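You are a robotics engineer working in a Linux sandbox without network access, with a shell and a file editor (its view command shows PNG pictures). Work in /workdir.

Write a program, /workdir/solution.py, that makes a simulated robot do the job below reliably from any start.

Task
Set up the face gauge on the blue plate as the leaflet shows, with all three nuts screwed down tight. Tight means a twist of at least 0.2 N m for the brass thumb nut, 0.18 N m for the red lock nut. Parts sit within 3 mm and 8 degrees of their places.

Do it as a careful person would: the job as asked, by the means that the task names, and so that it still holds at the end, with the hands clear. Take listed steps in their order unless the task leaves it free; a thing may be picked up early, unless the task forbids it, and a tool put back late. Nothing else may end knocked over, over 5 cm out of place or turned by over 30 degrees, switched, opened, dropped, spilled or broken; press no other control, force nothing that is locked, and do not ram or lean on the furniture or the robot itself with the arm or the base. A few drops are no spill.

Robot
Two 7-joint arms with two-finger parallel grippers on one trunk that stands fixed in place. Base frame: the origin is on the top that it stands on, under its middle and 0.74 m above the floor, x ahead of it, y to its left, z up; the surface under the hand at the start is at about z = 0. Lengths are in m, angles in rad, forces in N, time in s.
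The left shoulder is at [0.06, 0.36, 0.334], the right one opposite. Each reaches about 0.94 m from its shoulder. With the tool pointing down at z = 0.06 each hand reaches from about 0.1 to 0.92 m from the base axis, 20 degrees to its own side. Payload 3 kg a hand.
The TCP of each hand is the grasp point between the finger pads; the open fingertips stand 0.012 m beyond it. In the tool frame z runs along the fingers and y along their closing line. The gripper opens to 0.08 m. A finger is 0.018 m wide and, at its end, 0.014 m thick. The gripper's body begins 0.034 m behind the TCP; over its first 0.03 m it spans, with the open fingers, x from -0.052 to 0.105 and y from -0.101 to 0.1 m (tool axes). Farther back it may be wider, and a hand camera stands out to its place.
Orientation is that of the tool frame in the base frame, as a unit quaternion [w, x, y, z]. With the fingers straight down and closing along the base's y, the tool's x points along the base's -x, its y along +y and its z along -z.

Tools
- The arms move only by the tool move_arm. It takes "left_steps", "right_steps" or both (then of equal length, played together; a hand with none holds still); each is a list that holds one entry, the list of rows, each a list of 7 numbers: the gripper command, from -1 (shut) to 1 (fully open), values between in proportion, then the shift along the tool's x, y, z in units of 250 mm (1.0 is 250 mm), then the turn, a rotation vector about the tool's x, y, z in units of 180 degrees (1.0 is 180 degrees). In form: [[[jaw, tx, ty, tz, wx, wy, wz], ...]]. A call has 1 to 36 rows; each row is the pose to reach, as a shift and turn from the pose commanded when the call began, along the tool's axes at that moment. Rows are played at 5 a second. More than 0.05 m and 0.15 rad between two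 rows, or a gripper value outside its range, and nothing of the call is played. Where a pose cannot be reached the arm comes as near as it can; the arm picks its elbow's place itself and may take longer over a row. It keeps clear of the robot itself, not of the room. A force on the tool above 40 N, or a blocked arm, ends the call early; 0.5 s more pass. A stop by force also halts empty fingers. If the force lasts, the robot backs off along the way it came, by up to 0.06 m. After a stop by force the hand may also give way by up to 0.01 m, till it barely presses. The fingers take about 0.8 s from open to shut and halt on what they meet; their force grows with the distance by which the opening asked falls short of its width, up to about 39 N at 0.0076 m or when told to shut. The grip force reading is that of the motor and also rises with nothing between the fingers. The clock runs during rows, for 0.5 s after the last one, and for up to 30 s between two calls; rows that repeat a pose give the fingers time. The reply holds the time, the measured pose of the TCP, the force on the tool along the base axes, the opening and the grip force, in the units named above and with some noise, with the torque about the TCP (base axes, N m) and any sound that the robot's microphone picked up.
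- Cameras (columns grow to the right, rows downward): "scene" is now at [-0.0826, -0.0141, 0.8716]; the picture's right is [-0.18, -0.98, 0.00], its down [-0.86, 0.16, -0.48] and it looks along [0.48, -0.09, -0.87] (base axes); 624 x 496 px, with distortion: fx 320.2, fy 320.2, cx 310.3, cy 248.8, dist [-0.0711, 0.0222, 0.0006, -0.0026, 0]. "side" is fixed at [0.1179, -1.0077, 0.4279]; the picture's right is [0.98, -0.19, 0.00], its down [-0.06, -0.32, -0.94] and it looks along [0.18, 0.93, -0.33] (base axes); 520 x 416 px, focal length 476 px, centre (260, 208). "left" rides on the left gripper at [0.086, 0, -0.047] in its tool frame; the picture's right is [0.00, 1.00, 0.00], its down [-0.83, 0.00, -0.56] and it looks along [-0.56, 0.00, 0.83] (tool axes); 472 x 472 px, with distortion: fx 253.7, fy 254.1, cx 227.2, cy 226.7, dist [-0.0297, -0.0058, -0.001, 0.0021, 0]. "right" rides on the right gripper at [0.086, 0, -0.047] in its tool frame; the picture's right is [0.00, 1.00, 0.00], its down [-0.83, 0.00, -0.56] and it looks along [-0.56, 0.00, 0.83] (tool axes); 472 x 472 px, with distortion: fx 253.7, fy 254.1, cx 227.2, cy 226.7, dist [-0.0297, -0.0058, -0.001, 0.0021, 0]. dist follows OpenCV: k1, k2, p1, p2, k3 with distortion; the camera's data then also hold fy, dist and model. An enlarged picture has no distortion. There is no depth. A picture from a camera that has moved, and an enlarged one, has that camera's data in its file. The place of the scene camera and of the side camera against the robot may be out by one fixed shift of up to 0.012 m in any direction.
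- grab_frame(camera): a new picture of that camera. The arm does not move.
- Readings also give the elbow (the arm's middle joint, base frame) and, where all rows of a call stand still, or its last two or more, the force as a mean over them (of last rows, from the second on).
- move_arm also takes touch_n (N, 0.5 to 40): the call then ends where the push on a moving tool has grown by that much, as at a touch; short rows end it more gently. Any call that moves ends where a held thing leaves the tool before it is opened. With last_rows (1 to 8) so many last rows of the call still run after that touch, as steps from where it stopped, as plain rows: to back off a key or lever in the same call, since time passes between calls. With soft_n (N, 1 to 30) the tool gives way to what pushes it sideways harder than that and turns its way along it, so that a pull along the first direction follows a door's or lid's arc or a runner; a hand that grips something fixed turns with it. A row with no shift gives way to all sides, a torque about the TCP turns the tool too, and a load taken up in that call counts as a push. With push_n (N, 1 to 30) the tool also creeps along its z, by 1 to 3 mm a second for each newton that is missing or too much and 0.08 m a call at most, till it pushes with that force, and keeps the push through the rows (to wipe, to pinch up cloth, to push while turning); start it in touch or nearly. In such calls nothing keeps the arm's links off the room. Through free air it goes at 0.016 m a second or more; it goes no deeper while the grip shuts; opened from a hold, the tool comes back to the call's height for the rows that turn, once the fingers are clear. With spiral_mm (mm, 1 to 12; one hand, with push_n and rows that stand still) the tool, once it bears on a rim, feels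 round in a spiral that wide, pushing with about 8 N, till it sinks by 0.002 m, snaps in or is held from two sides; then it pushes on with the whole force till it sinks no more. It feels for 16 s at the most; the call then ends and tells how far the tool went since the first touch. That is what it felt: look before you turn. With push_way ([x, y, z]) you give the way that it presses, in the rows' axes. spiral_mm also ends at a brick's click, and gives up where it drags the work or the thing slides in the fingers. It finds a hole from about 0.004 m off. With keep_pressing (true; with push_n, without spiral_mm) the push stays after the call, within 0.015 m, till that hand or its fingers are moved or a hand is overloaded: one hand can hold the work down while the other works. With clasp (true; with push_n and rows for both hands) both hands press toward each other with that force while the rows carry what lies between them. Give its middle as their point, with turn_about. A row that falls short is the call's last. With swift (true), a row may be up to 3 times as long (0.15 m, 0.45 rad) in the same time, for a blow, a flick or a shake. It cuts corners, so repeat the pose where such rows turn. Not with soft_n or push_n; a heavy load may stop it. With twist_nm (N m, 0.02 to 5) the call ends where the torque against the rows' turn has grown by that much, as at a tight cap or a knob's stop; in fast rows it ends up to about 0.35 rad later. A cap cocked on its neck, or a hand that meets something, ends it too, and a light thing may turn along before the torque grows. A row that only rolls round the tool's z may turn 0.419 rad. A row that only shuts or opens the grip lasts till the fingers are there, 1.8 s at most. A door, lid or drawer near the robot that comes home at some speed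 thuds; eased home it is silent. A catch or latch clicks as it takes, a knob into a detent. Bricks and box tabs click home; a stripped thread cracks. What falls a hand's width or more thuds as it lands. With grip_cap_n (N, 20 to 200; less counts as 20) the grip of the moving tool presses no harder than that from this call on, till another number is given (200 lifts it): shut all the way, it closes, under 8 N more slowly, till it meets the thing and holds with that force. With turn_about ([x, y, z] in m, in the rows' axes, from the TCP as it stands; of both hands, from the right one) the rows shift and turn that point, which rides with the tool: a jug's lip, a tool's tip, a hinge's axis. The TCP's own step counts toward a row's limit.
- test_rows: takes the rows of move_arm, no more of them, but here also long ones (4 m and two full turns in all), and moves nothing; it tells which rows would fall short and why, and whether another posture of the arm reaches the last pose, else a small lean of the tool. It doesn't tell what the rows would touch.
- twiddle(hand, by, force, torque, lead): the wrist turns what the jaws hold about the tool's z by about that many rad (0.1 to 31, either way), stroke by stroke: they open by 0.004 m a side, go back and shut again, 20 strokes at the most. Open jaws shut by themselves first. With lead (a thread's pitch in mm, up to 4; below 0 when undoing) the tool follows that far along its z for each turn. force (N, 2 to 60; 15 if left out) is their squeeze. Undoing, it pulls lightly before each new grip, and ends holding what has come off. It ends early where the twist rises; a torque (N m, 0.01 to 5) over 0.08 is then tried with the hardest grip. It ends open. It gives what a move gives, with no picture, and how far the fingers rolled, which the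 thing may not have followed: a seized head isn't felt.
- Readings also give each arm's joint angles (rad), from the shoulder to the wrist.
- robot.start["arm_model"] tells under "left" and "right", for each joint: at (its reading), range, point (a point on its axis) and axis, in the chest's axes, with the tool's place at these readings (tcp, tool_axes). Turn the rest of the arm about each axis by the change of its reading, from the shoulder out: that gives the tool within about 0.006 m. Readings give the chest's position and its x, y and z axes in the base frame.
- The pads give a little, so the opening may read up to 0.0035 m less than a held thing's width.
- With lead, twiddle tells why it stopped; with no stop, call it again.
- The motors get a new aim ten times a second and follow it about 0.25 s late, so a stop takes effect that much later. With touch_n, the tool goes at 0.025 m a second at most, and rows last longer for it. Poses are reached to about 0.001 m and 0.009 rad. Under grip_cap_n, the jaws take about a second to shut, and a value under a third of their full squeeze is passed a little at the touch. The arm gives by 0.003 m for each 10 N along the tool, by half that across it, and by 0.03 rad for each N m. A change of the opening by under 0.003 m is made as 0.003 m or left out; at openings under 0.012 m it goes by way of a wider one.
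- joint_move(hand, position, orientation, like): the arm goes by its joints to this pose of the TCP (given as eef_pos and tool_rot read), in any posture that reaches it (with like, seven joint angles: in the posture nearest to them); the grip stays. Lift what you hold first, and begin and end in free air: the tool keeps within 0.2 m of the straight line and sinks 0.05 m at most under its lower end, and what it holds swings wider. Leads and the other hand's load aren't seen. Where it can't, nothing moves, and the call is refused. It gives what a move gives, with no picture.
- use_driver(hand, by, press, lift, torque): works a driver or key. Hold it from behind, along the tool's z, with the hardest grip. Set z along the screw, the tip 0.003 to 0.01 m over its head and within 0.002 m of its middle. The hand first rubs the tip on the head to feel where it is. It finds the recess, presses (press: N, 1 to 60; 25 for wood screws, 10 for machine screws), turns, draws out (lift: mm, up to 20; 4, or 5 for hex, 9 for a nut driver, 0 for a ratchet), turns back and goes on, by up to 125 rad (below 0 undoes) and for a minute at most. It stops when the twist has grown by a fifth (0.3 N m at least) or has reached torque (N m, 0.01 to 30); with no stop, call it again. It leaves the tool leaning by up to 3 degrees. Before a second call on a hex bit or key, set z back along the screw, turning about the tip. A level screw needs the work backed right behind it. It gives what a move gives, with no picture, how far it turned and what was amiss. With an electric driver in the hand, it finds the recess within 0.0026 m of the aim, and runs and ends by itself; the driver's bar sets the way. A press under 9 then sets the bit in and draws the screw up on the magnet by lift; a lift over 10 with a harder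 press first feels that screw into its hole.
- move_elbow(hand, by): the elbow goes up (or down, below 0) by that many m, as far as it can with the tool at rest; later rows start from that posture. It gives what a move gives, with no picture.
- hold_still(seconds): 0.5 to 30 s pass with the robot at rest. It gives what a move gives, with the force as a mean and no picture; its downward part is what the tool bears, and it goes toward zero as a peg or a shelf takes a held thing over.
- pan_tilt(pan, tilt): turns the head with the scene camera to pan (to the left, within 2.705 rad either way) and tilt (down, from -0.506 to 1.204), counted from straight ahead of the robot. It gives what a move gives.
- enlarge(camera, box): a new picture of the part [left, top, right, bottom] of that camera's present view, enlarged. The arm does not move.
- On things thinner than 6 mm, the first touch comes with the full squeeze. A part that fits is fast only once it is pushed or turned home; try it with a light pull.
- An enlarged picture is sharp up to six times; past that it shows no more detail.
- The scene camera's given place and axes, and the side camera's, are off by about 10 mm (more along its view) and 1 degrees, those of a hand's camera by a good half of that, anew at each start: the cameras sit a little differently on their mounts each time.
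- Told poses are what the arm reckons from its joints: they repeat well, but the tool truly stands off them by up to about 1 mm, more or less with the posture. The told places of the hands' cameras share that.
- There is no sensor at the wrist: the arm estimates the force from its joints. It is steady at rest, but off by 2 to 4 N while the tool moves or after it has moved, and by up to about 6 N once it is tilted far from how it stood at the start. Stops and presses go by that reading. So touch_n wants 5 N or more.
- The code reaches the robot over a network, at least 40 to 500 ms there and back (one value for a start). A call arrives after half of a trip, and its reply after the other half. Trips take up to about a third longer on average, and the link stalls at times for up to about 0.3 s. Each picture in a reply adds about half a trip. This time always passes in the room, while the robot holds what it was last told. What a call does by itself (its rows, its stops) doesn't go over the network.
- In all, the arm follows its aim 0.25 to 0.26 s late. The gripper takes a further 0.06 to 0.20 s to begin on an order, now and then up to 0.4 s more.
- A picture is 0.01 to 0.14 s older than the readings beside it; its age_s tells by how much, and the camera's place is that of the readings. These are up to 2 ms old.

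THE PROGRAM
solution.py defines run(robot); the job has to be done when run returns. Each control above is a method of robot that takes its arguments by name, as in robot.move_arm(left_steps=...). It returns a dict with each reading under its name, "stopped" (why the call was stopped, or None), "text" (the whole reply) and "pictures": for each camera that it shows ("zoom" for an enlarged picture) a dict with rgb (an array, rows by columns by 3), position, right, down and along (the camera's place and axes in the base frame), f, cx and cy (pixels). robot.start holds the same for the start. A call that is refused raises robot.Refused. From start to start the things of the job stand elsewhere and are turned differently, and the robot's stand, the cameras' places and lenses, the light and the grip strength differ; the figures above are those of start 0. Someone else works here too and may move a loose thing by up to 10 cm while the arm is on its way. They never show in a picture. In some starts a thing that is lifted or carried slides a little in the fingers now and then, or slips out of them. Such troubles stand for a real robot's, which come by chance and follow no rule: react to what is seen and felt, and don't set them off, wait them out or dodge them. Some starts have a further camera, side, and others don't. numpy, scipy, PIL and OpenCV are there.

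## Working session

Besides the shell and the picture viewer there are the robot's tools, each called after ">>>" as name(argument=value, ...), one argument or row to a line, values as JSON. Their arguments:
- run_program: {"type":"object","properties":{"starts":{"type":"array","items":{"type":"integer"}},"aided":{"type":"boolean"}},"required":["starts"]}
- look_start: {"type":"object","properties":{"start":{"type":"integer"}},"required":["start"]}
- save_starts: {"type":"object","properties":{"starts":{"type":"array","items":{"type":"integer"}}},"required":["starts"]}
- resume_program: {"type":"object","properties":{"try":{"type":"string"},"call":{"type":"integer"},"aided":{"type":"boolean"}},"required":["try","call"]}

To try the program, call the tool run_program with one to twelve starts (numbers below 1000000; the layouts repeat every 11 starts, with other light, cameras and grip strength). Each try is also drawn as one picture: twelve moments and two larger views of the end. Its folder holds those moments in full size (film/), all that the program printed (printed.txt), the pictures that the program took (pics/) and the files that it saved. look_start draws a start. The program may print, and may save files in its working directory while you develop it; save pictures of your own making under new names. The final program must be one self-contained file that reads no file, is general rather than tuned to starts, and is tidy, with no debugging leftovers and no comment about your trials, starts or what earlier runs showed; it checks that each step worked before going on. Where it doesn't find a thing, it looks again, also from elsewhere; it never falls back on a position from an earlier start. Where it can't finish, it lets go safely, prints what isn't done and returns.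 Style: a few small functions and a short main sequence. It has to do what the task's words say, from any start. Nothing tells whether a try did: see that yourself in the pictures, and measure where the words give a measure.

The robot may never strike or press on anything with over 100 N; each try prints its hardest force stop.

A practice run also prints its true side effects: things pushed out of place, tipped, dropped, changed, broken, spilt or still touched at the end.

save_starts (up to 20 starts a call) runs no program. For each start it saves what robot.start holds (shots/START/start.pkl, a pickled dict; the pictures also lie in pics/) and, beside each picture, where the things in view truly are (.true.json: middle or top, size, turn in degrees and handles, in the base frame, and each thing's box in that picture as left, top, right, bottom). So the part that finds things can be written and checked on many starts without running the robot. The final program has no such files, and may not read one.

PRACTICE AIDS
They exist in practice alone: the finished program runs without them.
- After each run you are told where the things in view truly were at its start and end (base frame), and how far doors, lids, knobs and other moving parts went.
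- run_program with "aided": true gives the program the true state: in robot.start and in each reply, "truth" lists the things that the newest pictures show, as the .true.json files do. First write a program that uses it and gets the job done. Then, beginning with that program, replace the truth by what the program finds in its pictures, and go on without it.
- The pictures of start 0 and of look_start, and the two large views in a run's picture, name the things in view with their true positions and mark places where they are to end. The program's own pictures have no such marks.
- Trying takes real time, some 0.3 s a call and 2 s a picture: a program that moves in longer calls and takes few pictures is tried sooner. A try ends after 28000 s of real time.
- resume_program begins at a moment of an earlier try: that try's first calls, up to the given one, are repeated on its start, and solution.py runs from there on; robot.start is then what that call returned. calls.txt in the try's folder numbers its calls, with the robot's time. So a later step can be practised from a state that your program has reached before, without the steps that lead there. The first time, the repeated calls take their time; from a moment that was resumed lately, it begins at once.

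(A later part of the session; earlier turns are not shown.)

```bash
cd /workdir && cat src/40_arms.py src/50_world.py
```

```text
# ---------------------------------------------------------------- kinematics

# The right arm in modified Denavit-Hartenberg form (a, d, sign of the twist); the left is its mirror image.
LINKS = ((0, 0.333, 0), (0, 0, -1), (0, 0.316, 1), (0.0825, 0, 1), (-0.0825, 0.384, -1), (0, 0, 1), (0.088, 0, 1))
JOINT_SIGN = np.array([1, 1, 1, -1, 1, -1, 1])
JOINT_ZERO = np.array([0, 0, 0, 0, 0, math.pi, math.pi / 4])
FLANGE_TO_TOOL = shift(z=0.207) @ turn(135 * DEG * Z)
# Balls that cover the links: link, centre in its frame, radius.
BALLS = np.array([
    (0, 0, 0, -.19, .06), (0, 0, 0, -.13, .06), (0, 0, -.03, -.07, .06), (0, 0, -.06, 0, .06),
    (1, 0, 0, .06, .06), (1, 0, 0, 0, .06), (1, 0, -.07, .03, .06), (1, 0, -.13, 0, .06), (1, 0, -.19, 0, .06),
    (2, 0, 0, -.06, .06), (2, .04, .02, -.03, .06), (2, .0825, .055, 0, .058),
    (3, 0, 0, .055, .058), (3, 0, 0, 0, .058), (3, -.04, .04, .02, .058), (3, -.0825, .1, 0, .058),
    (4, 0, 0, -.22, .058), (4, 0, .05, -.18, .045), (4, 0, .08, -.13, .035), (4, 0, .085, -.07, .035),
    (4, 0, .075, 0, .055), (5, 0, 0, 0, .052), (5, .045, 0, 0, .05), (5, .088, .035, 0, .047),
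    (5, .088, -.01, 0, .05), (6, 0, 0, .07, .048)])
BALL_LINK, BALL_RADIUS = BALLS[:, 0].astype(int), BALLS[:, 4]
# Balls that cover a hand, for keeping the two arms apart: centre in the tool frame, radius.
HAND_BALLS = np.array([(0, y, z, r) for y in (-.07, -.025, .025, .07) for z, r in ((-.06, .036), (-.105, .042))]
                      + [(.09, 0, -.056, .022), (.055, 0, -.08, .02), (-.04, 0, -.06, .028), (0, 0, -.008, .022)])


def link_frames(joints):
    """Frames of the seven links and the tool, on the foot of a right arm, for rows of joint readings."""
    angles = np.atleast_2d(joints) * JOINT_SIGN + JOINT_ZERO
    frames, T = [], np.eye(4)
    for theta, (a, d, twist) in zip(angles.T, LINKS):
        spin = np.tile(np.eye(4), (len(theta), 1, 1))
        spin[:, :3, :3] = spins(theta)
        T = T @ (shift(x=a) @ turn(twist * math.pi / 2 * X) @ shift(z=d)) @ spin
        frames.append(T)
    return np.stack(frames + [T @ FLANGE_TO_TOOL], 1)


def spins(angles):
    c, s, zero = np.cos(angles), np.sin(angles), np.zeros_like(angles)
    return np.stack([c, -s, zero, s, c, zero, zero, zero, zero + 1], -1).reshape(-1, 3, 3)


def solve_joints(T):
    """Joint readings (rows) that put the tool of a right arm at T, over the range of the last joint."""
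    quarter = turn(math.pi / 2 * X)[:3, :3]
    flange, q7 = T @ inverse(FLANGE_TO_TOOL), np.linspace(-2.8, 2.8, 113)
    R6 = flange[:3, :3] @ spins(-q7) @ quarter.T
    v = np.einsum("nji,nj->ni", R6, 0.333 * Z - flange[:3, 3] + 0.088 * R6[:, :, 0])
    upper, fore = math.hypot(0.316, 0.0825), math.hypot(0.384, 0.0825)
    with np.errstate(invalid="ignore"):
        q4 = np.arccos((upper ** 2 + fore ** 2 - (v * v).sum(1)) / (2 * upper * fore))
        q4 += math.atan2(0.316, 0.0825) + math.atan2(0.384, 0.0825) - 2 * math.pi
        side = np.sign(0.0825 - 0.0825 * np.cos(q4) - 0.316 * np.sin(q4))
        span = np.arccos((0.0825 * np.sin(q4) - 0.316 * np.cos(q4) - 0.384) / np.hypot(v[:, 0], v[:, 1]))
    rows = []
    for bend in (1, -1):
        q6 = (np.arctan2(v[:, 0], v[:, 1]) + bend * span) % (2 * math.pi)
        q5 = np.arctan2(side * v[:, 2], side * (v[:, 0] * np.cos(q6) - v[:, 1] * np.sin(q6)))
        R3 = R6 @ spins(-q6) @ quarter.T @ spins(-q5) @ quarter @ spins(-q4) @ quarter.T
        for lean in (1, -1):
            rows.append(np.c_[np.arctan2(lean * R3[:, 1, 2], lean * R3[:, 0, 2]), lean * np.arccos(R3[:, 2, 2].clip(-1, 1)),
                              np.arctan2(lean * R3[:, 2, 1], -lean * R3[:, 2, 0]), q4, q5, q6, q7])
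    rows = np.vstack(rows)
    return (rows[np.isfinite(rows).all(1)] - JOINT_ZERO) * JOINT_SIGN


def box_distance(points, boxes):
    """The least distance from any of the points to each box; zero or less inside."""
    if not len(points):
        return np.ones(len(boxes))
    points, boxes = points.astype(np.float32).T[:, None], boxes.astype(np.float32).T[..., None]
    beyond = np.maximum(boxes[:, 0] - points, points - boxes[:, 1])
    outside = np.square(np.maximum(beyond, 0)).sum(0)
    return (np.sqrt(outside) + np.minimum(beyond.max(0), 0)).min(1)


def box_corners(boxes):
    return np.array([list(itertools.product(*box.T)) for box in boxes])


# ---------------------------------------------------------------- the arms

DOWN = turn(math.pi * Y)
LENS_AXIS = unit(np.array([-0.562, 0, 0.827]))
LENS = pose((0.0857, 0, -0.0473), np.c_[Y, np.cross(LENS_AXIS, Y), LENS_AXIS])
WIDE_OPEN, SHUT = 0.08, 0.0
PARKED = np.array([-1.15, -0.35, 0, 2.2, 0, 1.29, -0.4])


class Arm:
    """One arm with its hand and camera: what it can reach, and its plain moves."""

    def __init__(self, robot, name):
        self.robot, self.name = robot, name
        model = robot.start["arm_model"][name]
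        self.side = 1 if name == "left" else -1
        self.mirror = np.diag([1, -self.side, 1, 1])
        self.foot = shift(*np.add(robot.start["chest position"], model["point"][0]) - 0.333 * Z)
        self.limits = np.array(model["range"])
        self.mount, self.load, self.span, self.jaws = np.eye(4), None, 0.0, WIDE_OPEN
        self.read(robot.start)

    def read(self, reply):
        w, *xyz = reply[f"{self.name}_tool_rot"]
        self.tool = pose(reply[f"{self.name}_eef_pos"], Rotation.from_quat([*xyz, w]).as_matrix())
        self.joints = np.array(reply[f"{self.name}_joint angles"])
        self.width = reply[f"{self.name}_width"]
        self.force = np.array(reply[f"{self.name}_contact_force"])
        self.reply = reply
        if self.load and not self.span - 4.2 * MM < self.width < self.span + 2.5 * MM:
            thing, self.load = self.load, None
            raise Lost(thing, self.tool[:3, 3], f"the {thing.kind.name} is not in the fingers")
        return reply

    def frames(self, joints):
        return self.foot @ self.mirror @ link_frames(joints) @ self.mirror

    def balls(self, joints):
        """Centres of the balls that cover the links and the hand, for rows of joint readings."""
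        frames = self.frames(joints)
        local = np.c_[np.vstack([BALLS[:, 1:4] @ self.mirror[:3, :3], HAND_BALLS[:, :3]]), np.ones(len(ALL_RADII))]
        return np.einsum("nbij,bj->nbi", frames[:, ALL_LINKS, :3], local)

    def slack(self, joints):
        """How far each joint is from the ends of its range."""
        return np.minimum(joints - self.limits[:, 0], self.limits[:, 1] - joints)

    def postures(self, T):
        joints = solve_joints(self.mirror @ inverse(self.foot) @ T @ self.mirror)
        return joints[self.slack(joints).min(1) > 0.02]

    def strain(self, joints):
        """How awkward postures are: near the ends of the joints, or with the elbow and forearm rolled."""
        cramped = np.square(np.maximum(0.35 - self.slack(joints), 0)).sum(-1)
        return 20 * cramped + np.square(joints) @ [0.05, 0, 0.3, 0, 0.3, 0, 0]

    def follow(self, joints, T):
        """The posture at T that the arm comes to from a posture close by, or None."""
        options = self.postures(T)
        steps = np.linalg.norm(options - joints, axis=1)
        return options[steps.argmin()] if len(options) and steps.min() < 0.9 else None

    def rows(self, targets, jaws=None, pace=0.03, hold=1):
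        """Rows of move_arm that take the tool through the targets in straight lines."""
        grip = float(np.clip((self.jaws if jaws is None else jaws) / 0.04 - 1, -1, 1))
        rows, last = [], np.zeros(6)
        for T in targets:
            goal = change(np.eye(4), inverse(self.tool) @ T)
            count = max(1, math.ceil(max(np.linalg.norm((goal - last)[:3]) / pace, np.linalg.norm((goal - last)[3:]) / 0.12)))
            rows += [last + (goal - last) * (i + 1) / count for i in range(count)]
            last = goal
        return [[grip, *(row[:3] / 0.25).tolist(), *(row[3:] / math.pi).tolist()] for row in rows + [last] * hold]

    def play(self, rows, **options):
        return self.read(self.robot.move_arm(**{f"{self.name}_steps": [rows]}, **options))

    def move(self, *targets, pace=0.03, hold=1, **options):
        """Moves in straight lines; tells whether the arm got through unstopped."""
        return not self.play(self.rows(targets, pace=pace, hold=hold), **options)["stopped"]

    def can_move(self, *targets):
        return "every row" in self.robot.test_rows(**{f"{self.name}_steps": [self.rows(targets, hold=0)]})["text"]

    def slide(self, step, **options):
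        """Shifts the tool without any turn, which the joints follow more finely."""
        return self.move(pose(step) @ self.tool, **options)

    def settle(self, T, point=(0, 0, 0)):
        """Shifts the tool till a point of its frame is where the pose T would have it."""
        for _ in range(4):
            miss = apply(T, point) - apply(self.tool, point)
            if np.linalg.norm(miss) < 0.35 * MM:
                return
            self.slide(0.8 * miss)

    def set_jaws(self, opening, **options):
        self.jaws = opening
        self.play(self.rows([self.tool]), **options)

    def jump(self, joints):
        """Goes by the joints to a posture; tells whether the robot took the order and got there."""
        T = self.frames(joints)[0, -1]
        *xyz, w = Rotation.from_matrix(T[:3, :3]).as_quat().tolist()
        try:
            self.read(self.robot.joint_move(hand=self.name, position=T[:3, 3].tolist(), orientation=[w, *xyz],
                                            like=joints.tolist()))
        except self.robot.Refused as refusal:
            log(self.name, "refused", refusal)  # DEBUG
            return False
        return gap(self.tool, T)[0] < 0.01

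    def look(self, points, border=0.01):
        """An enlarged picture of these points by the hand's camera."""
        self.read(self.robot.hold_still(seconds=0.5))
        lens = {**self.robot.start["pictures"][self.name], **camera_data(self.tool @ LENS)}
        box = frame_box(View(self.name, lens, self.mount), points, border)
        picture = self.robot.enlarge(camera=self.name, box=box)["pictures"]["zoom"]
        # The camera's axes are told with more digits than the tool's, so the tool's turn is taken from them.
        self.tool[:3, :3] = View(self.name, picture, self.mount).told[:3, :3] @ LENS[:3, :3].T
        view = View(self.name, {**picture, **camera_data(self.tool @ LENS)}, self.mount)
        view.tool, view.covers = self.tool.copy(), [(fingers(round(self.width, 4)), self.tool.copy())]
        record(view)  # DEBUG
        return view


ALL_LINKS = np.r_[BALL_LINK, np.full(len(HAND_BALLS), 7)]
ALL_RADII = np.r_[BALL_RADIUS, HAND_BALLS[:, 3]]


@functools.lru_cache(maxsize=64)
def hand_corners(opening):
    return box_corners(hand_boxes(opening + 4 * MM)).reshape(-1, 3)


@functools.lru_cache(maxsize=64)
def fingers(opening):
    """The two fingers as a shape that hides things from the hand's camera."""
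    grown = hand_boxes(opening)[:6] + np.array([[-0.5, 0, -0.5], [0.5, 0, 0.5]]) * MM
    return Shape(list(box_corners(grown)), step=0.02, spacing=0.02)


def camera_data(T):
    return dict(position=T[:3, 3], right=T[:3, 0], down=T[:3, 1], along=T[:3, 2])


def frame_box(view, points, border):
    """The box of a whole picture that shows these points with a border round them."""
    points = np.reshape(points, (-1, 3))
    pixels = view.project(points)
    low, high = pixels.min(0), pixels.max(0)
    share = np.clip(((high - low + 2 * border * view.scale(points.mean(0))) / view.size).max(), 1 / 6, 1)
    corner = np.clip((low + high - share * view.size) / 2, 0, (1 - share) * view.size)
    return [int(edge) for edge in np.r_[corner, corner + share * view.size]]


# ---------------------------------------------------------------- keeping clear

class Obstacles:
    """The table, a cloud of points on everything that stands on it, and the balls of the other arm."""

    def __init__(self, things, other=None):
        self.points = np.vstack([apply(T, shape.cloud) for shape, T in things])
        self.tree = cKDTree(self.points)
        self.other = other

    def hand_gaps(self, T, boxes):
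        """How near each box of a hand at T comes to the table or to a point."""
        near = self.points[self.tree.query_ball_point(apply(T, (0.01, 0, -0.06)), 0.165, return_sorted=False)]
        lowest = T[2, 3] + np.minimum(boxes[:, 0] * T[2, :3], boxes[:, 1] * T[2, :3]).sum(1)
        near = apply(inverse(T), near)
        near = near[near[:, 2] < boxes[:, 1, 2].max() + 0.03]
        return np.minimum(box_distance(near, boxes), np.where(np.arange(len(boxes)) < 2, lowest + 1.5 * MM, lowest))

    def arm_gaps(self, arm, joints, hands=True):
        """How near the arm comes to anything, the other arm and itself too, for rows of postures."""
        balls = arm.balls(joints)
        outer = (ALL_LINKS >= 2) & (ALL_LINKS < 7)
        reach = np.minimum(self.tree.query(balls[:, outer], distance_upper_bound=0.15)[0], balls[:, outer, 2])
        gaps = [(reach - ALL_RADII[outer]).min(1),
                ball_gaps(balls[:, ALL_LINKS >= 5], ALL_RADII[ALL_LINKS >= 5], balls[:, ALL_LINKS < 2], ALL_RADII[ALL_LINKS < 2])]
        if self.other is not None:
            mine = np.ones(len(ALL_LINKS), bool) if hands else ALL_LINKS < 7
            gaps.append(ball_gaps(balls[:, mine], ALL_RADII[mine], self.other[None], ALL_RADII))
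            gaps.append(ball_gaps(balls, ALL_RADII, self.other[None, ALL_LINKS < 7], ALL_RADII[ALL_LINKS < 7]))
        return np.min(gaps, 0)

    def path_clear(self, arm, start, end, margin=0.03):
        """Whether arm, hand and load keep clear on the straight way between two postures."""
        count = int(np.abs(end - start).max() / 0.06) + 3
        shares = np.linspace(0, 1, count)
        joints = start + np.outer(shares, end - start)
        tools = arm.frames(joints)[:, -1]
        line = tools[0, :3, 3] + np.outer(shares, tools[-1, :3, 3] - tools[0, :3, 3])
        if np.linalg.norm(tools[:, :3, 3] - line, axis=1).max() > 0.19 or tools[:, 2, 3].min() < line[:, 2].min() - 0.04:
            return False
        # Close to its two ends the way may be as narrow as the ends themselves.
        needed = np.minimum(margin, 0.002 + 0.08 * np.abs(end - start).max() * np.minimum(shares, 1 - shares))
        if (self.arm_gaps(arm, joints) < np.minimum(needed, 0.015)).any():
            return False
        boxes = hand_boxes(max(arm.width, arm.jaws))
        if arm.load:
            corners = apply(arm.load.in_hand, arm.load.shape.corners)
            boxes = np.vstack([boxes, [[corners.min(0), corners.max(0)]]])
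        order = np.argsort(np.abs(shares - 0.5))[:-2]
        return all(self.hand_gaps(tools[i], boxes).min() > needed[i] for i in order)

    def posture(self, arm, *poses, hands=True, near=None):
        """Cost and first posture of the easiest clear way through tool poses that follow each other closely."""
        options = arm.postures(poses[-1])
        if not len(options):
            return None
        gaps = self.arm_gaps(arm, options, hands)
        costs = arm.strain(options) + 400 * np.square(np.maximum(0.06 - gaps, 0))
        if near is not None:
            costs += 0.1 * np.square(options - near).sum(1)
        for i in [i for i in np.argsort(costs) if gaps[i] > 0.005][:24:4]:
            joints = options[i]
            for T in poses[-2::-1]:
                joints = arm.follow(joints, T)
                if joints is None or self.arm_gaps(arm, joints, hands)[0] < 0.005:
                    break
            else:
                return costs[i], joints
        return None


def ball_gaps(centres, radii, others, other_radii):
    return (np.linalg.norm(centres[:, :, None] - others[:, None], axis=-1) - radii[:, None] - other_radii).min((1, 2))


def waypoints(arm, obstacles, goal):
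    """Postures that may help on the way to a goal: above its two ends, and out in the open."""
    points = []
    for joints, lift in itertools.product((arm.joints, goal), (0.05, 0.12, 0.22)):
        T = arm.frames(joints)[0, -1]
        found = obstacles.posture(arm, shift(z=lift) @ T, near=joints)
        points += [found[1]] if found else []
    for share, lift in itertools.product((0.35, 0.65), (0.08, 0.2)):
        joints = arm.joints + share * (goal - arm.joints)
        found = obstacles.posture(arm, shift(z=lift) @ arm.frames(joints)[0, -1], near=joints)
        points += [found[1]] if found else []
    for x, y, yaw in itertools.product((0.3, 0.42), (0.1, 0.4), (0, 100 * DEG)):
        found = obstacles.posture(arm, shift(x, arm.side * y, 0.36) @ turn(-arm.side * yaw * Z) @ DOWN)
        points += [found[1]] if found else []
    return points


def route(arm, obstacles, goal, barred=()):
    """The shortest clear chain of postures from where the arm is to the goal, or None."""
    if not barred and obstacles.path_clear(arm, arm.joints, goal):
        return [goal]
    nodes = [arm.joints, *waypoints(arm, obstacles, goal), goal]
    lengths = np.linalg.norm(np.array(nodes)[:, None] - nodes, axis=-1) + 0.5
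    lengths[0, [any(np.allclose(node, posture) for posture in barred) for node in nodes]] = np.inf
    passed = set()
    while True:
        total, before = dijkstra(lengths, indices=0, return_predecessors=True)
        if not np.isfinite(total[-1]):
            return None
        chain = [len(nodes) - 1]
        while chain[0]:
            chain.insert(0, before[chain[0]])
        for leg in zip(chain, chain[1:]):
            if leg not in passed and not obstacles.path_clear(arm, nodes[leg[0]], nodes[leg[1]]):
                lengths[leg] = lengths[leg[::-1]] = np.inf
                break
            passed.add(leg)
        else:
            return [nodes[i] for i in chain[1:]]


def travel(arm, obstacles, goal):
    """Takes the arm through free air to a posture; tells whether it got there."""
    barred = []
    for _ in range(4):
        chain = route(arm, obstacles, goal, barred)
        if chain is None:
            log(arm.name, "no route")  # DEBUG
            return False
        for joints in chain:
            if not arm.jump(joints):
                barred.append(joints)
                break
            barred = []
        else:
            return True
    return False
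```

```bash
cd /workdir && cat src/55_grips.py src/60_bench.py
```

```text
# ---------------------------------------------------------------- grips

Grip = collections.namedtuple("Grip", "tool width cost")
# Where a kind may be pinched, in mm: a frame whose y is the closing line, the width there, the x and z ranges
# of the faces that the pads meet, and the x and z values at which the pads may be set on them.
ACROSS, FLATWISE = np.eye(4), turn(math.pi / 2 * X)
PINCHES = {
    "button": [(ACROSS, 12.06, (0, 0), (0, 11.2), [0], [-5, 6, 8, 10]), (ACROSS, 7.9, (0, 0), (-10.7, 0), [0], [-9.5, -5.5])],
    "pilot": [(ACROSS, 24.46, (0, 0), (0, 31.4), [0], [1, 8, 16, 22, 28])],
    "ring": [(ACROSS, 52.1, (0, 0), (0.7, 14.5), [0], [6.5, 9])],
    "sleeve": [(ACROSS, 18.04, (0, 0), (0, 27.4), [0], [3, 10, 16, 19, 23])],
    "brass nut": [(ACROSS, 26.2, (0, 0), (3.7, 14.2), [0], [6, 9, 10, 12])],
    "red nut": [(ACROSS, 25.2, (0, 0), (3.7, 14.2), [0], [6, 9, 10, 12])],
    "clamp": [(ACROSS, 21.7, (-28.8, 14.3), (0, 11), [-20, -8, 4], [5, 6, 9]),
              (shift(z=5.5 * MM) @ FLATWISE, 11, (-28.8, 14.3), (-10.8, 10.8), [-22, 6], [0]),
              (shift(x=1.05 * MM) @ turn(math.pi / 2 * Z), 59.7, (-5.9, 5.9), (0, 4.3), [0], [6])],
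    "column": [(ACROSS, 19.6, (-9.8, 9.8), (0, 58.2), [0], [10, 29, 48, 52])],
    "dial": [(pose(DIAL_HEAD) @ turn(math.pi / 2 * Z), 15.75, (-14, 14), (-14, 14), [-6, 0, 6], [0, 6]),
             (ACROSS, 23.4, (-67, 13.9), (0, 13.9), [-35, -22, -10], [4, 7])]}


@functools.cache
def grips(kind):
    """The ways to hold a kind, as tool poses in its frame, with a cost that is low for a firm hold."""
    found = []
    for frame, width, xs, zs, at_x, at_z in PINCHES[kind.name]:
        face = apply(frame, block(np.linspace(*xs, 1 + 20 * (xs[0] < xs[1])), [0], np.linspace(*zs, 41)))
        depths = (7.5, 2) if kind.name in ("pilot", "sleeve", "dial") else (7.5,)
        flips = (0, math.pi) if kind.order == 1 else (0,)
        for x, z, pitch, flip, aside, depth in itertools.product(at_x, at_z, range(-165, 181, 15), flips, (0, -4, 4), depths):
            G = frame @ shift(x * MM, 0, z * MM) @ turn(pitch * DEG * Y) @ DOWN @ turn(flip * Z) @ shift(aside * MM, 0, -depth * MM)
            held = apply(inverse(G), face)
            held = held[(np.abs(held[:, 0]) < 8.5 * MM) & (np.abs(held[:, 2] - 2.5 * MM) < 9 * MM)]
            spread = math.sqrt(held.var(0).sum()) if len(held) else 0
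            if spread > 0.9 * MM and box_distance(apply(inverse(G), kind.shape.cloud), hand_boxes((width + 7) * MM)[2:]).min() > 3 * MM:
                if box_distance(apply(inverse(G), kind.shape.cloud), hand_boxes((width + 0.6) * MM)[:2]).min() > 0:
                    lever = np.linalg.norm(apply(G, held.mean(0)) - kind.shape.middle)
                    found.append(Grip(G, width * MM, 4 * MM / spread + (held[:, 0].mean() / (4 * MM)) ** 2 + (lever / 0.03) ** 2))
    return sorted(found, key=lambda grip: grip.cost)


def symmetries(kind):
    return np.array([turn(2 * math.pi * i / kind.order * Z) for i in range(kind.order)])


Hold = collections.namedtuple("Hold", "cost arm grip tool joints play")
LOOK_BACK, LIFT = 0.08, 0.07


class Station:
    """A place where a part is to be taken or left, in any of some poses, and the holds that work there."""

    def __init__(self, bench, thing, poses, depth=0.0, taking=False, turning=False, without=()):
        self.thing, self.poses, self.depth, self.taking, self.turning = thing, np.array(poses), depth, taking, turning
        self.covers = bench.solids(thing, *without)
        self.obstacles = {arm: Obstacles(self.covers, bench.other(arm).balls(PARKED)[0]) for arm in bench.arms}
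        self.barred, self.reaches, self.fits = bench.barred, {}, {}

    def way(self, T, empty):
        """Tool poses on the way to or from T, the farthest first: along the fingers when empty, else straight up."""
        if empty:
            return [T @ shift(z=-back) for back in (LOOK_BACK, 0.05, 0.03, 0.015, 0)]
        return [shift(z=up) @ T for up in np.linspace(self.depth + LIFT, 0, 6)]

    def tilts(self, grip):
        """For each pose, the cost of the tool's lean; infinite where the hand would be in the table."""
        tools = self.poses @ grip.tool
        lowest = (tools[:, 2, :3] @ hand_corners(grip.width).T).min(1) + tools[:, 2, 3]
        leans = np.arccos(np.clip(-tools[:, 2, 2], -1, 1))
        return np.where((lowest > 0.6 * MM) & (leans < (0.1 if self.turning else 1.6)), np.square(leans / 0.5), np.inf)

    def squeeze(self, T, width):
        """The cost of the narrow gaps round a hand at T and on its way, and how much wider the jaws may open."""
        key = (T.tobytes(), width)
        if key not in self.fits:
            options = [(self.narrowness(T, width, 8 * MM), 8 * MM)]
            if options[0][0] > 1 and not self.turning:
                options.append((self.narrowness(T, width, 4.5 * MM) + 1, 4.5 * MM))
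            self.fits[key] = min(options)
        return self.fits[key]

    def narrowness(self, T, width, play):
        boxes = hand_boxes(width + play)
        boxes[0, 0, 1], boxes[1, 1, 1] = width / 2, -width / 2
        wanted, least = (np.where(np.arange(len(boxes)) < 2, *pair) * MM for pair in ((3, 9), (0.8, 2)))
        poses = self.way(T, self.taking)[::-1] + (self.way(T, not self.taking)[:-1] if T[2, 2] > -0.99 else [])
        poses += [T @ turn(a * DEG * Z) for a in range(15, 360, 15) if self.turning]
        gaps, obstacles = wanted, next(iter(self.obstacles.values()))
        for place in poses:
            gaps = np.minimum(gaps, obstacles.hand_gaps(place, boxes))
            if (gaps < least).any():
                return np.inf
        shortfall = np.square(1 - gaps / wanted)
        return 4 * shortfall[:2].max() + 6 * shortfall[2:].max()

    def reach(self, arm, T):
        """Cost and first posture of an arm's way to T, or None; poses that are much the same share one answer."""
        key = (arm, tuple((T[:3, 3] / 0.015).round()), tuple((T[:3, :3] / 0.05).round().ravel()))
        if key not in self.reaches:
            way = self.way(T, self.taking)
            found = self.obstacles[arm].posture(arm, way[0], way[2], T)
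            if found:
                cost, joints = found
                cost += 0.04 * np.square(joints - arm.joints).sum() + self.turning * joints[6] ** 2
                if self.taking:
                    points = apply(self.thing.pose, self.thing.shape.cloud[::5])
                    cost += 4 * (1 - unhidden(points, (way[0] @ LENS)[:3, 3], self.covers).mean())
                found = cost, joints
            self.reaches[key] = found
        return self.reaches[key]

    def hold(self, arm, grip, limit=np.inf):
        """The best hold with this arm and grip, or None if none costs less than the limit."""
        best, tilts = None, self.tilts(grip)
        for i in np.argsort(tilts):
            if tilts[i] >= limit:
                break
            T = self.poses[i] @ grip.tool
            if any(arm is hold.arm and np.less(gap(T, hold.tool), (0.01, 0.35)).all() for hold in self.barred):
                continue
            narrow, play = self.squeeze(T, grip.width)
            found = self.reach(arm, T) if tilts[i] + narrow < limit else None
            if found and tilts[i] + narrow + found[0] < limit:
                limit = tilts[i] + narrow + found[0]
                best = Hold(limit, arm, grip, T, found[1], play)
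        return best


# ---------------------------------------------------------------- choosing holds

# A search ends once no grip that is left could be better than the best so far by more than this.
GOOD_ENOUGH, TOO_COSTLY = 3.0, 40.0


def ranked(kind, *stations):
    """The grips that the table allows at all these stations, each with the least that it can cost, the best first."""
    options = [(grip.cost + sum(station.tilts(grip).min() for station in stations), grip) for grip in grips(kind)]
    return sorted((option for option in options if option[0] < TOO_COSTLY), key=lambda option: option[0])


def one_handed(arms, kind, *stations, limit=TOO_COSTLY):
    """Cost and first hold of the best grip that works at each of the stations in turn, or None."""
    best = None
    for least, grip in ranked(kind, *stations):
        if least + GOOD_ENOUGH > limit:
            break
        for arm in arms:
            cost, holds = least, []
            for station in stations:
                cost -= station.tilts(grip).min()
                holds.append(station.hold(arm, grip, limit - cost))
                if holds[-1] is None:
                    break
                cost += holds[-1].cost
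            else:
                limit, best = cost, (cost, holds[0])
    return best


@functools.lru_cache(maxsize=64)
def hand_frame(width):
    """Points on the edges of a hand that closes on that width, and its boxes drawn out along its way back."""
    boxes = hand_boxes(width + 5 * MM)
    boxes[0, 0, 1], boxes[1, 1, 1] = width / 2, -width / 2
    points = [along(a, b, 4 * MM if i < 6 else 0.01) for i, corners in enumerate(box_corners(boxes))
              for a, b in itertools.combinations(corners, 2) if (a != b).sum() == 1]
    corners = box_corners(boxes).reshape(-1, 3)
    boxes[:, 0, 2] -= LOOK_BACK
    return np.vstack([corners] + points), boxes


def crowding(first, second):
    """The cost of how close two hands come that hold the same part, on their ways in and out."""
    shortfall = 0.0
    for one, other in ((first, second), (second, first)):
        points, boxes = apply(inverse(other.tool) @ one.tool, hand_frame(one.width)[0]), hand_frame(other.width)[1]
        if box_distance(points[:16], boxes[:2]).min() < 0.9 * MM:
            return np.inf
        gaps = box_distance(points, boxes)
        if gaps[:6].min() < 0.9 * MM or gaps[6:].min() < 4 * MM:
            return np.inf
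        shortfall = max(shortfall, 1 - gaps[:6].min() / (3 * MM), 1 - gaps[6:].min() / (15 * MM))
    return 5 * shortfall ** 2


def takeovers(kind, grip):
    """A grip as it may be set on the part from each of its like sides."""
    return [grip._replace(tool=S @ grip.tool) for S in symmetries(kind)[::max(1, kind.order // 4)]]


def two_handed(bench, kind, gives, holds_for, target, limit=TOO_COSTLY):
    """Cost, first hold and second grip of the best way to the target with a hand-over, or None.

    gives are ranked grips for the first hand; holds_for gives the holds that one of them allows."""
    takes, best = ranked(kind, target), None
    first, second = functools.cache(lambda i: holds_for(gives[i][1])), functools.cache(lambda arm, j: target.hold(arm, takes[j][1]))
    sums = np.add.outer([least for least, _ in gives], [least for least, _ in takes])
    for i, j in zip(*np.unravel_index(np.argsort(sums, None)[:30000], sums.shape)):
        if sums[i, j] + 2 * GOOD_ENOUGH > limit:
            break
        give = gives[i][1]
        options = [(crowding(give, take), take) for take in takeovers(kind, takes[j][1]) if give.tool[:3, 2] @ take.tool[:3, 2] < 0.3]
        crowded, take = min(options, key=lambda option: option[0], default=(np.inf, None))
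        for hold in first(i) if sums[i, j] + crowded + GOOD_ENOUGH < limit else ():
            leave = second(bench.other(hold.arm), j)
            if leave and give.cost + hold.cost + crowded + take.cost + leave.cost < limit:
                limit = give.cost + hold.cost + crowded + take.cost + leave.cost
                best = limit, hold, take
    return best


def meetings(bench, giver, give, take):
    """Where two hands can meet over the bench: (cost, the part's pose, the giver's posture), the best first."""
    taker, found = bench.other(giver), []
    room = Obstacles(bench.solids())
    across = swing(give.tool[:3, 2] - take.tool[:3, 2], -giver.side * Y)
    for roll, yaw, slope in itertools.product(range(0, 360, 30), (0, -35, 35), (0, -35, 35)):
        R = turn(yaw * DEG * Z) @ turn(slope * DEG * X) @ turn(roll * DEG * Y) @ across
        if max((R @ grip.tool)[2, 2] for grip in (give, take)) > 0.3:
            continue
        for place in ((0.3, 0, 0.22), (0.38, 0, 0.32)):
            T = pose(place) @ R @ pose(-give.tool[:3, 3])
            ways = [(arm, [T @ grip.tool @ shift(z=-LOOK_BACK), T @ grip.tool]) for arm, grip in ((giver, give), (taker, take))]
            postures = [room.posture(arm, *way[::-1] if arm is giver else way) for arm, way in ways]
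            if all(postures) and min(room.hand_gaps(tool, hand_boxes(0.04)).min() for _, way in ways for tool in way) > 0.025:
                found.append((postures[0][0] + postures[1][0] + 10 * place[2], T, postures[0][1]))
    return sorted(found, key=lambda meeting: meeting[0])


# ---------------------------------------------------------------- the bench

class Thing:
    """One thing on the bench or in a hand."""

    def __init__(self, kind, T):
        self.kind, self.shape, self.pose = kind, kind.shape, T
        self.in_hand, self.seated = None, False

    def middle(self):
        return apply(self.pose, self.shape.middle)

    def corners(self):
        return apply(self.pose, self.shape.corners)


# Until the bench has been seen, all the room that its things could take is kept clear.
UNSEEN_PARTS = Shape([block((150, 560), (-230, 560), (100, 110)), block((150, 560), (-560, -230), (100, 110))], step=0.05, spacing=0.02)
UNSEEN_LEAFLET = Shape([np.vstack([block((490, 800), (-480, 480), (0,)), block((600, 800), (-480, 480), (262,))])], step=0.05, spacing=0.02)


class Bench:
    """What is known of the bench, and the two arms that work at it."""

    def __init__(self, robot):
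        self.robot, self.arms = robot, [Arm(robot, name) for name in ("left", "right")]
        self.fixtures = {MAST: [np.eye(4)], FOOT: [arm.foot for arm in self.arms], UNSEEN_PARTS: [np.eye(4)], UNSEEN_LEAFLET: [np.eye(4)]}
        self.things, self.plate, self.head_mount = [], None, np.eye(4)
        self.ghosts, self.barred, self.lost_near = [], [], None

    def other(self, arm):
        return self.arms[arm is self.arms[0]]

    def holder(self):
        return next((arm for arm in self.arms if arm.load), None)

    def solids(self, *without):
        """Everything that stands on the table, as (shape, pose) pairs."""
        return ([(shape, T) for shape, places in self.fixtures.items() for T in places]
                + [(thing.shape, thing.pose) for thing in self.things if thing.in_hand is None and thing not in without])

    def loose(self, kind=None):
        return [thing for thing in self.things if not thing.seated and thing.in_hand is None and kind in (None, thing.kind)]

    def missing(self, kind):
        return COUNTS.get(kind.name, 1) - sum(thing.kind is kind for thing in self.things)

    def obstacles(self, arm):
        other = self.other(arm)
        return Obstacles(self.solids(), other.balls(other.joints)[0])

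    def go(self, arm, joints):
        if not travel(arm, self.obstacles(arm), joints):
            raise Trouble(f"the {arm.name} arm found no way")

    def park(self, arm):
        if np.abs(arm.joints - PARKED).max() > 0.3:
            self.go(arm, PARKED)

    def bring(self, arm, joints):
        """Takes one arm to a posture with the other out of its way."""
        self.park(self.other(arm))
        self.go(arm, joints)


def bench_picture(bench):
    """The whole bench as the head sees it past the parked arms, put together from six enlarged pictures."""
    robot, zoom = bench.robot, 4
    for arm in bench.arms:
        bench.park(arm)
    plain = robot.grab_frame(camera="scene")["pictures"]["scene"]
    view = View("scene", plain, bench.head_mount)
    corners = view.project(BENCH * [1, 1.04, 1] - 0.02 * X)
    low, high = np.maximum(corners.min(0), 0), np.minimum(corners.max(0), view.size)
    tile = np.ceil(1.12 * ((high - low) / [3, 2] / view.size).max() * view.size)
    size, centre = (zoom * (high - low)).astype(int), zoom * (view.centre - low)
    total = np.zeros((size[1], size[0], 4), np.float32)
    for share in itertools.product((0, 0.5, 1), (0, 1)):
        corner = np.floor(low + np.maximum(high - low - tile, 0) * share)
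        piece = robot.enlarge(camera="scene", box=[int(edge) for edge in np.r_[corner, corner + tile]])["pictures"]["zoom"]
        rgb, gain = np.asarray(piece["rgb"]), zoom * view.f / piece["f"]
        fade = np.outer(*(np.minimum(np.arange(count), np.arange(count)[::-1]) + 0.1 for count in rgb.shape[:2]))[..., None]
        warp = np.c_[gain * np.eye(2), centre - gain * np.array([piece["cx"], piece["cy"]])]
        total += cv2.warpAffine(np.dstack([rgb * fade, fade]).astype(np.float32), warp, size)
    rgb = (total[..., :3] / (total[..., 3:] + 1e-6)).round().astype(np.uint8)
    view = View("scene", {**plain, "rgb": rgb, "f": zoom * view.f, "cx": centre[0], "cy": centre[1]}, bench.head_mount)
    record(view)  # DEBUG
    return view


def vantages(bench, arms, target, distance, yaws, tilts):
    """(cost, arm, posture) for the clear places from which a hand's camera looks at a point, the best first."""
    ring = target + np.vstack([circle(30, 0, sides=8), circle(70, 0, sides=12)])
    solids, found = bench.solids(), []
    for arm in arms:
        room = Obstacles(solids, bench.other(arm).balls(PARKED)[0])
        for yaw, tilt in itertools.product(yaws, tilts):
            R = turn(-arm.side * yaw * Z) @ DOWN @ turn(tilt * Y)
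            T = pose(target - apply(R @ LENS, distance * Z)) @ R
            posture = room.posture(arm, T, near=arm.joints) if room.hand_gaps(T, hand_boxes(WIDE_OPEN)).min() > 0.015 else None
            if posture:
                found.append((posture[0] + 10 * (1 - unhidden(ring, (T @ LENS)[:3, 3], solids).mean()), arm, posture[1]))
    return sorted(found, key=lambda option: option[0])


def take_vantage(bench, *where):
    """Takes an arm to one of the vantages; gives that arm, or None."""
    for _, arm, joints in vantages(bench, *where)[:3]:
        bench.park(bench.other(arm))
        if travel(arm, bench.obstacles(arm), joints):
            return arm
    return None


def calibrate(bench, plate):
    """Finds the true mounts of the hands' cameras and the plate's pose, from three sides of the plate with each hand."""
    sightings = []
    for arm, (yaws, tilts) in itertools.product(bench.arms, (((0, 0.3, -0.3), [0]), ((0.2, 0.6, -0.2), [0.55]), ((2.8, 2.5, 2.2), [0, 0.2]))):
        if take_vantage(bench, [arm], apply(plate, PLATE.middle * [1, 1, 0]), 0.26, yaws, tilts):
            view = arm.look(apply(plate, PLATE.corners), border=0.012 if sightings else 0.035)
            score, seen = sight_plate(view, plate) if sightings else (0, None)
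            seen = seen if score > 0.45 else find_plate(view)
            if seen is not None:
                sightings.append((view, seen))
                plate = shift(*seen[:2, 3], PLATE_TOP) @ turn(heading(seen) * Z)
    if any(sum(view.camera == arm.name for view, _ in sightings) < 2 for arm in bench.arms):
        raise Trouble("the hands' cameras could not be set up on the plate")
    bench.plate, mounts = solve_mounts(sightings, plate)
    for arm in bench.arms:
        arm.mount = mounts[arm.name]


def collect(bench, finder, kinds, passes):
    """Adds the things of these kinds that are still missing and show in the finder's picture."""
    for least, kind in itertools.product(passes, kinds):
        for rack in bench.loose(KINDS["rack"]) if kind.shape is COLUMN and bench.missing(kind) else ():
            T = finder.fitted(COLUMN, rack.pose @ IN_RACK, RESTING)
            if support([finder.view], COLUMN, T, finder.known) > 0.4:
                bench.things.append(Thing(kind, T))
                finder.account_for(COLUMN, T)
        if bench.missing(kind) > 0:
            bench.things += [Thing(kind, T) for _, T in finder.find(kind, bench.missing(kind), least)]


def survey(bench, view):
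    """Finds the loose things anew in the head's picture; those that it cannot see stay where they were last seen."""
    hidden = [thing for thing in bench.loose() if unhidden(thing.corners(), view.pose[:3, 3], bench.solids(thing)).mean() < 0.6]
    bench.things = [thing for thing in bench.things if thing not in bench.loose() or thing in hidden]
    balls = [ball for arm in bench.arms for ball in zip(arm.balls(PARKED)[0], ALL_RADII)]
    collect(bench, Finder(view, bench.solids(), balls + [(ghost, 6 * MM) for ghost in bench.ghosts]), KINDS.values(), (0.6, 0.38))


def search(bench, kinds, near):
    """Looks over the bench with the hands' cameras, from near a point outward, till nothing of these kinds is missing."""
    points = [np.array([x, y, 0.02]) for x in (0.12, 0.3, 0.48) for y in (-0.4, -0.2, 0, 0.2, 0.4) if x > 0.2 or abs(y) < 0.3]
    points += [np.array([0, y, 0.02]) for y in (-0.15, 0.15)]
    for point in sorted(points, key=lambda point: np.linalg.norm(point - near)):
        if not any(bench.missing(kind) for kind in kinds):
            return
        arm = take_vantage(bench, bench.arms, point, 0.27, np.arange(8) * math.pi / 4, (0, 0.5, -0.25))
        if arm:
            collect(bench, Finder(arm.look(point, border=0.13), bench.solids()), kinds, [0.52])


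def get_bearings(bench):
    """Finds the plate, sets up the cameras on it, and finds everything else."""
    for arm in bench.arms:
        arm.move(shift(z=max(0, 0.42 - arm.tool[2, 3])) @ arm.tool, pace=0.04)
    bench.robot.pan_tilt(pan=0.0, tilt=1.15)
    for _ in range(3):
        view = bench_picture(bench)
        seen = find_plate(view)
        if seen is not None:
            break
    else:
        raise Trouble("the blue plate was not found")
    calibrate(bench, shift(*seen[:2, 3], PLATE_TOP) @ turn(heading(seen) * Z))
    view.pose = bench.plate @ inverse(seen) @ view.pose
    bench.head_mount, bench.fixtures[PLATE] = inverse(view.told) @ view.pose, [bench.plate]
    del bench.fixtures[UNSEEN_PARTS]
    leaflet = find_leaflet(view)
    if leaflet is not None:
        del bench.fixtures[UNSEEN_LEAFLET]
        bench.fixtures[LEAFLET] = [leaflet]
    survey(bench, view)
    search(bench, KINDS.values(), 0.1 * X)
```

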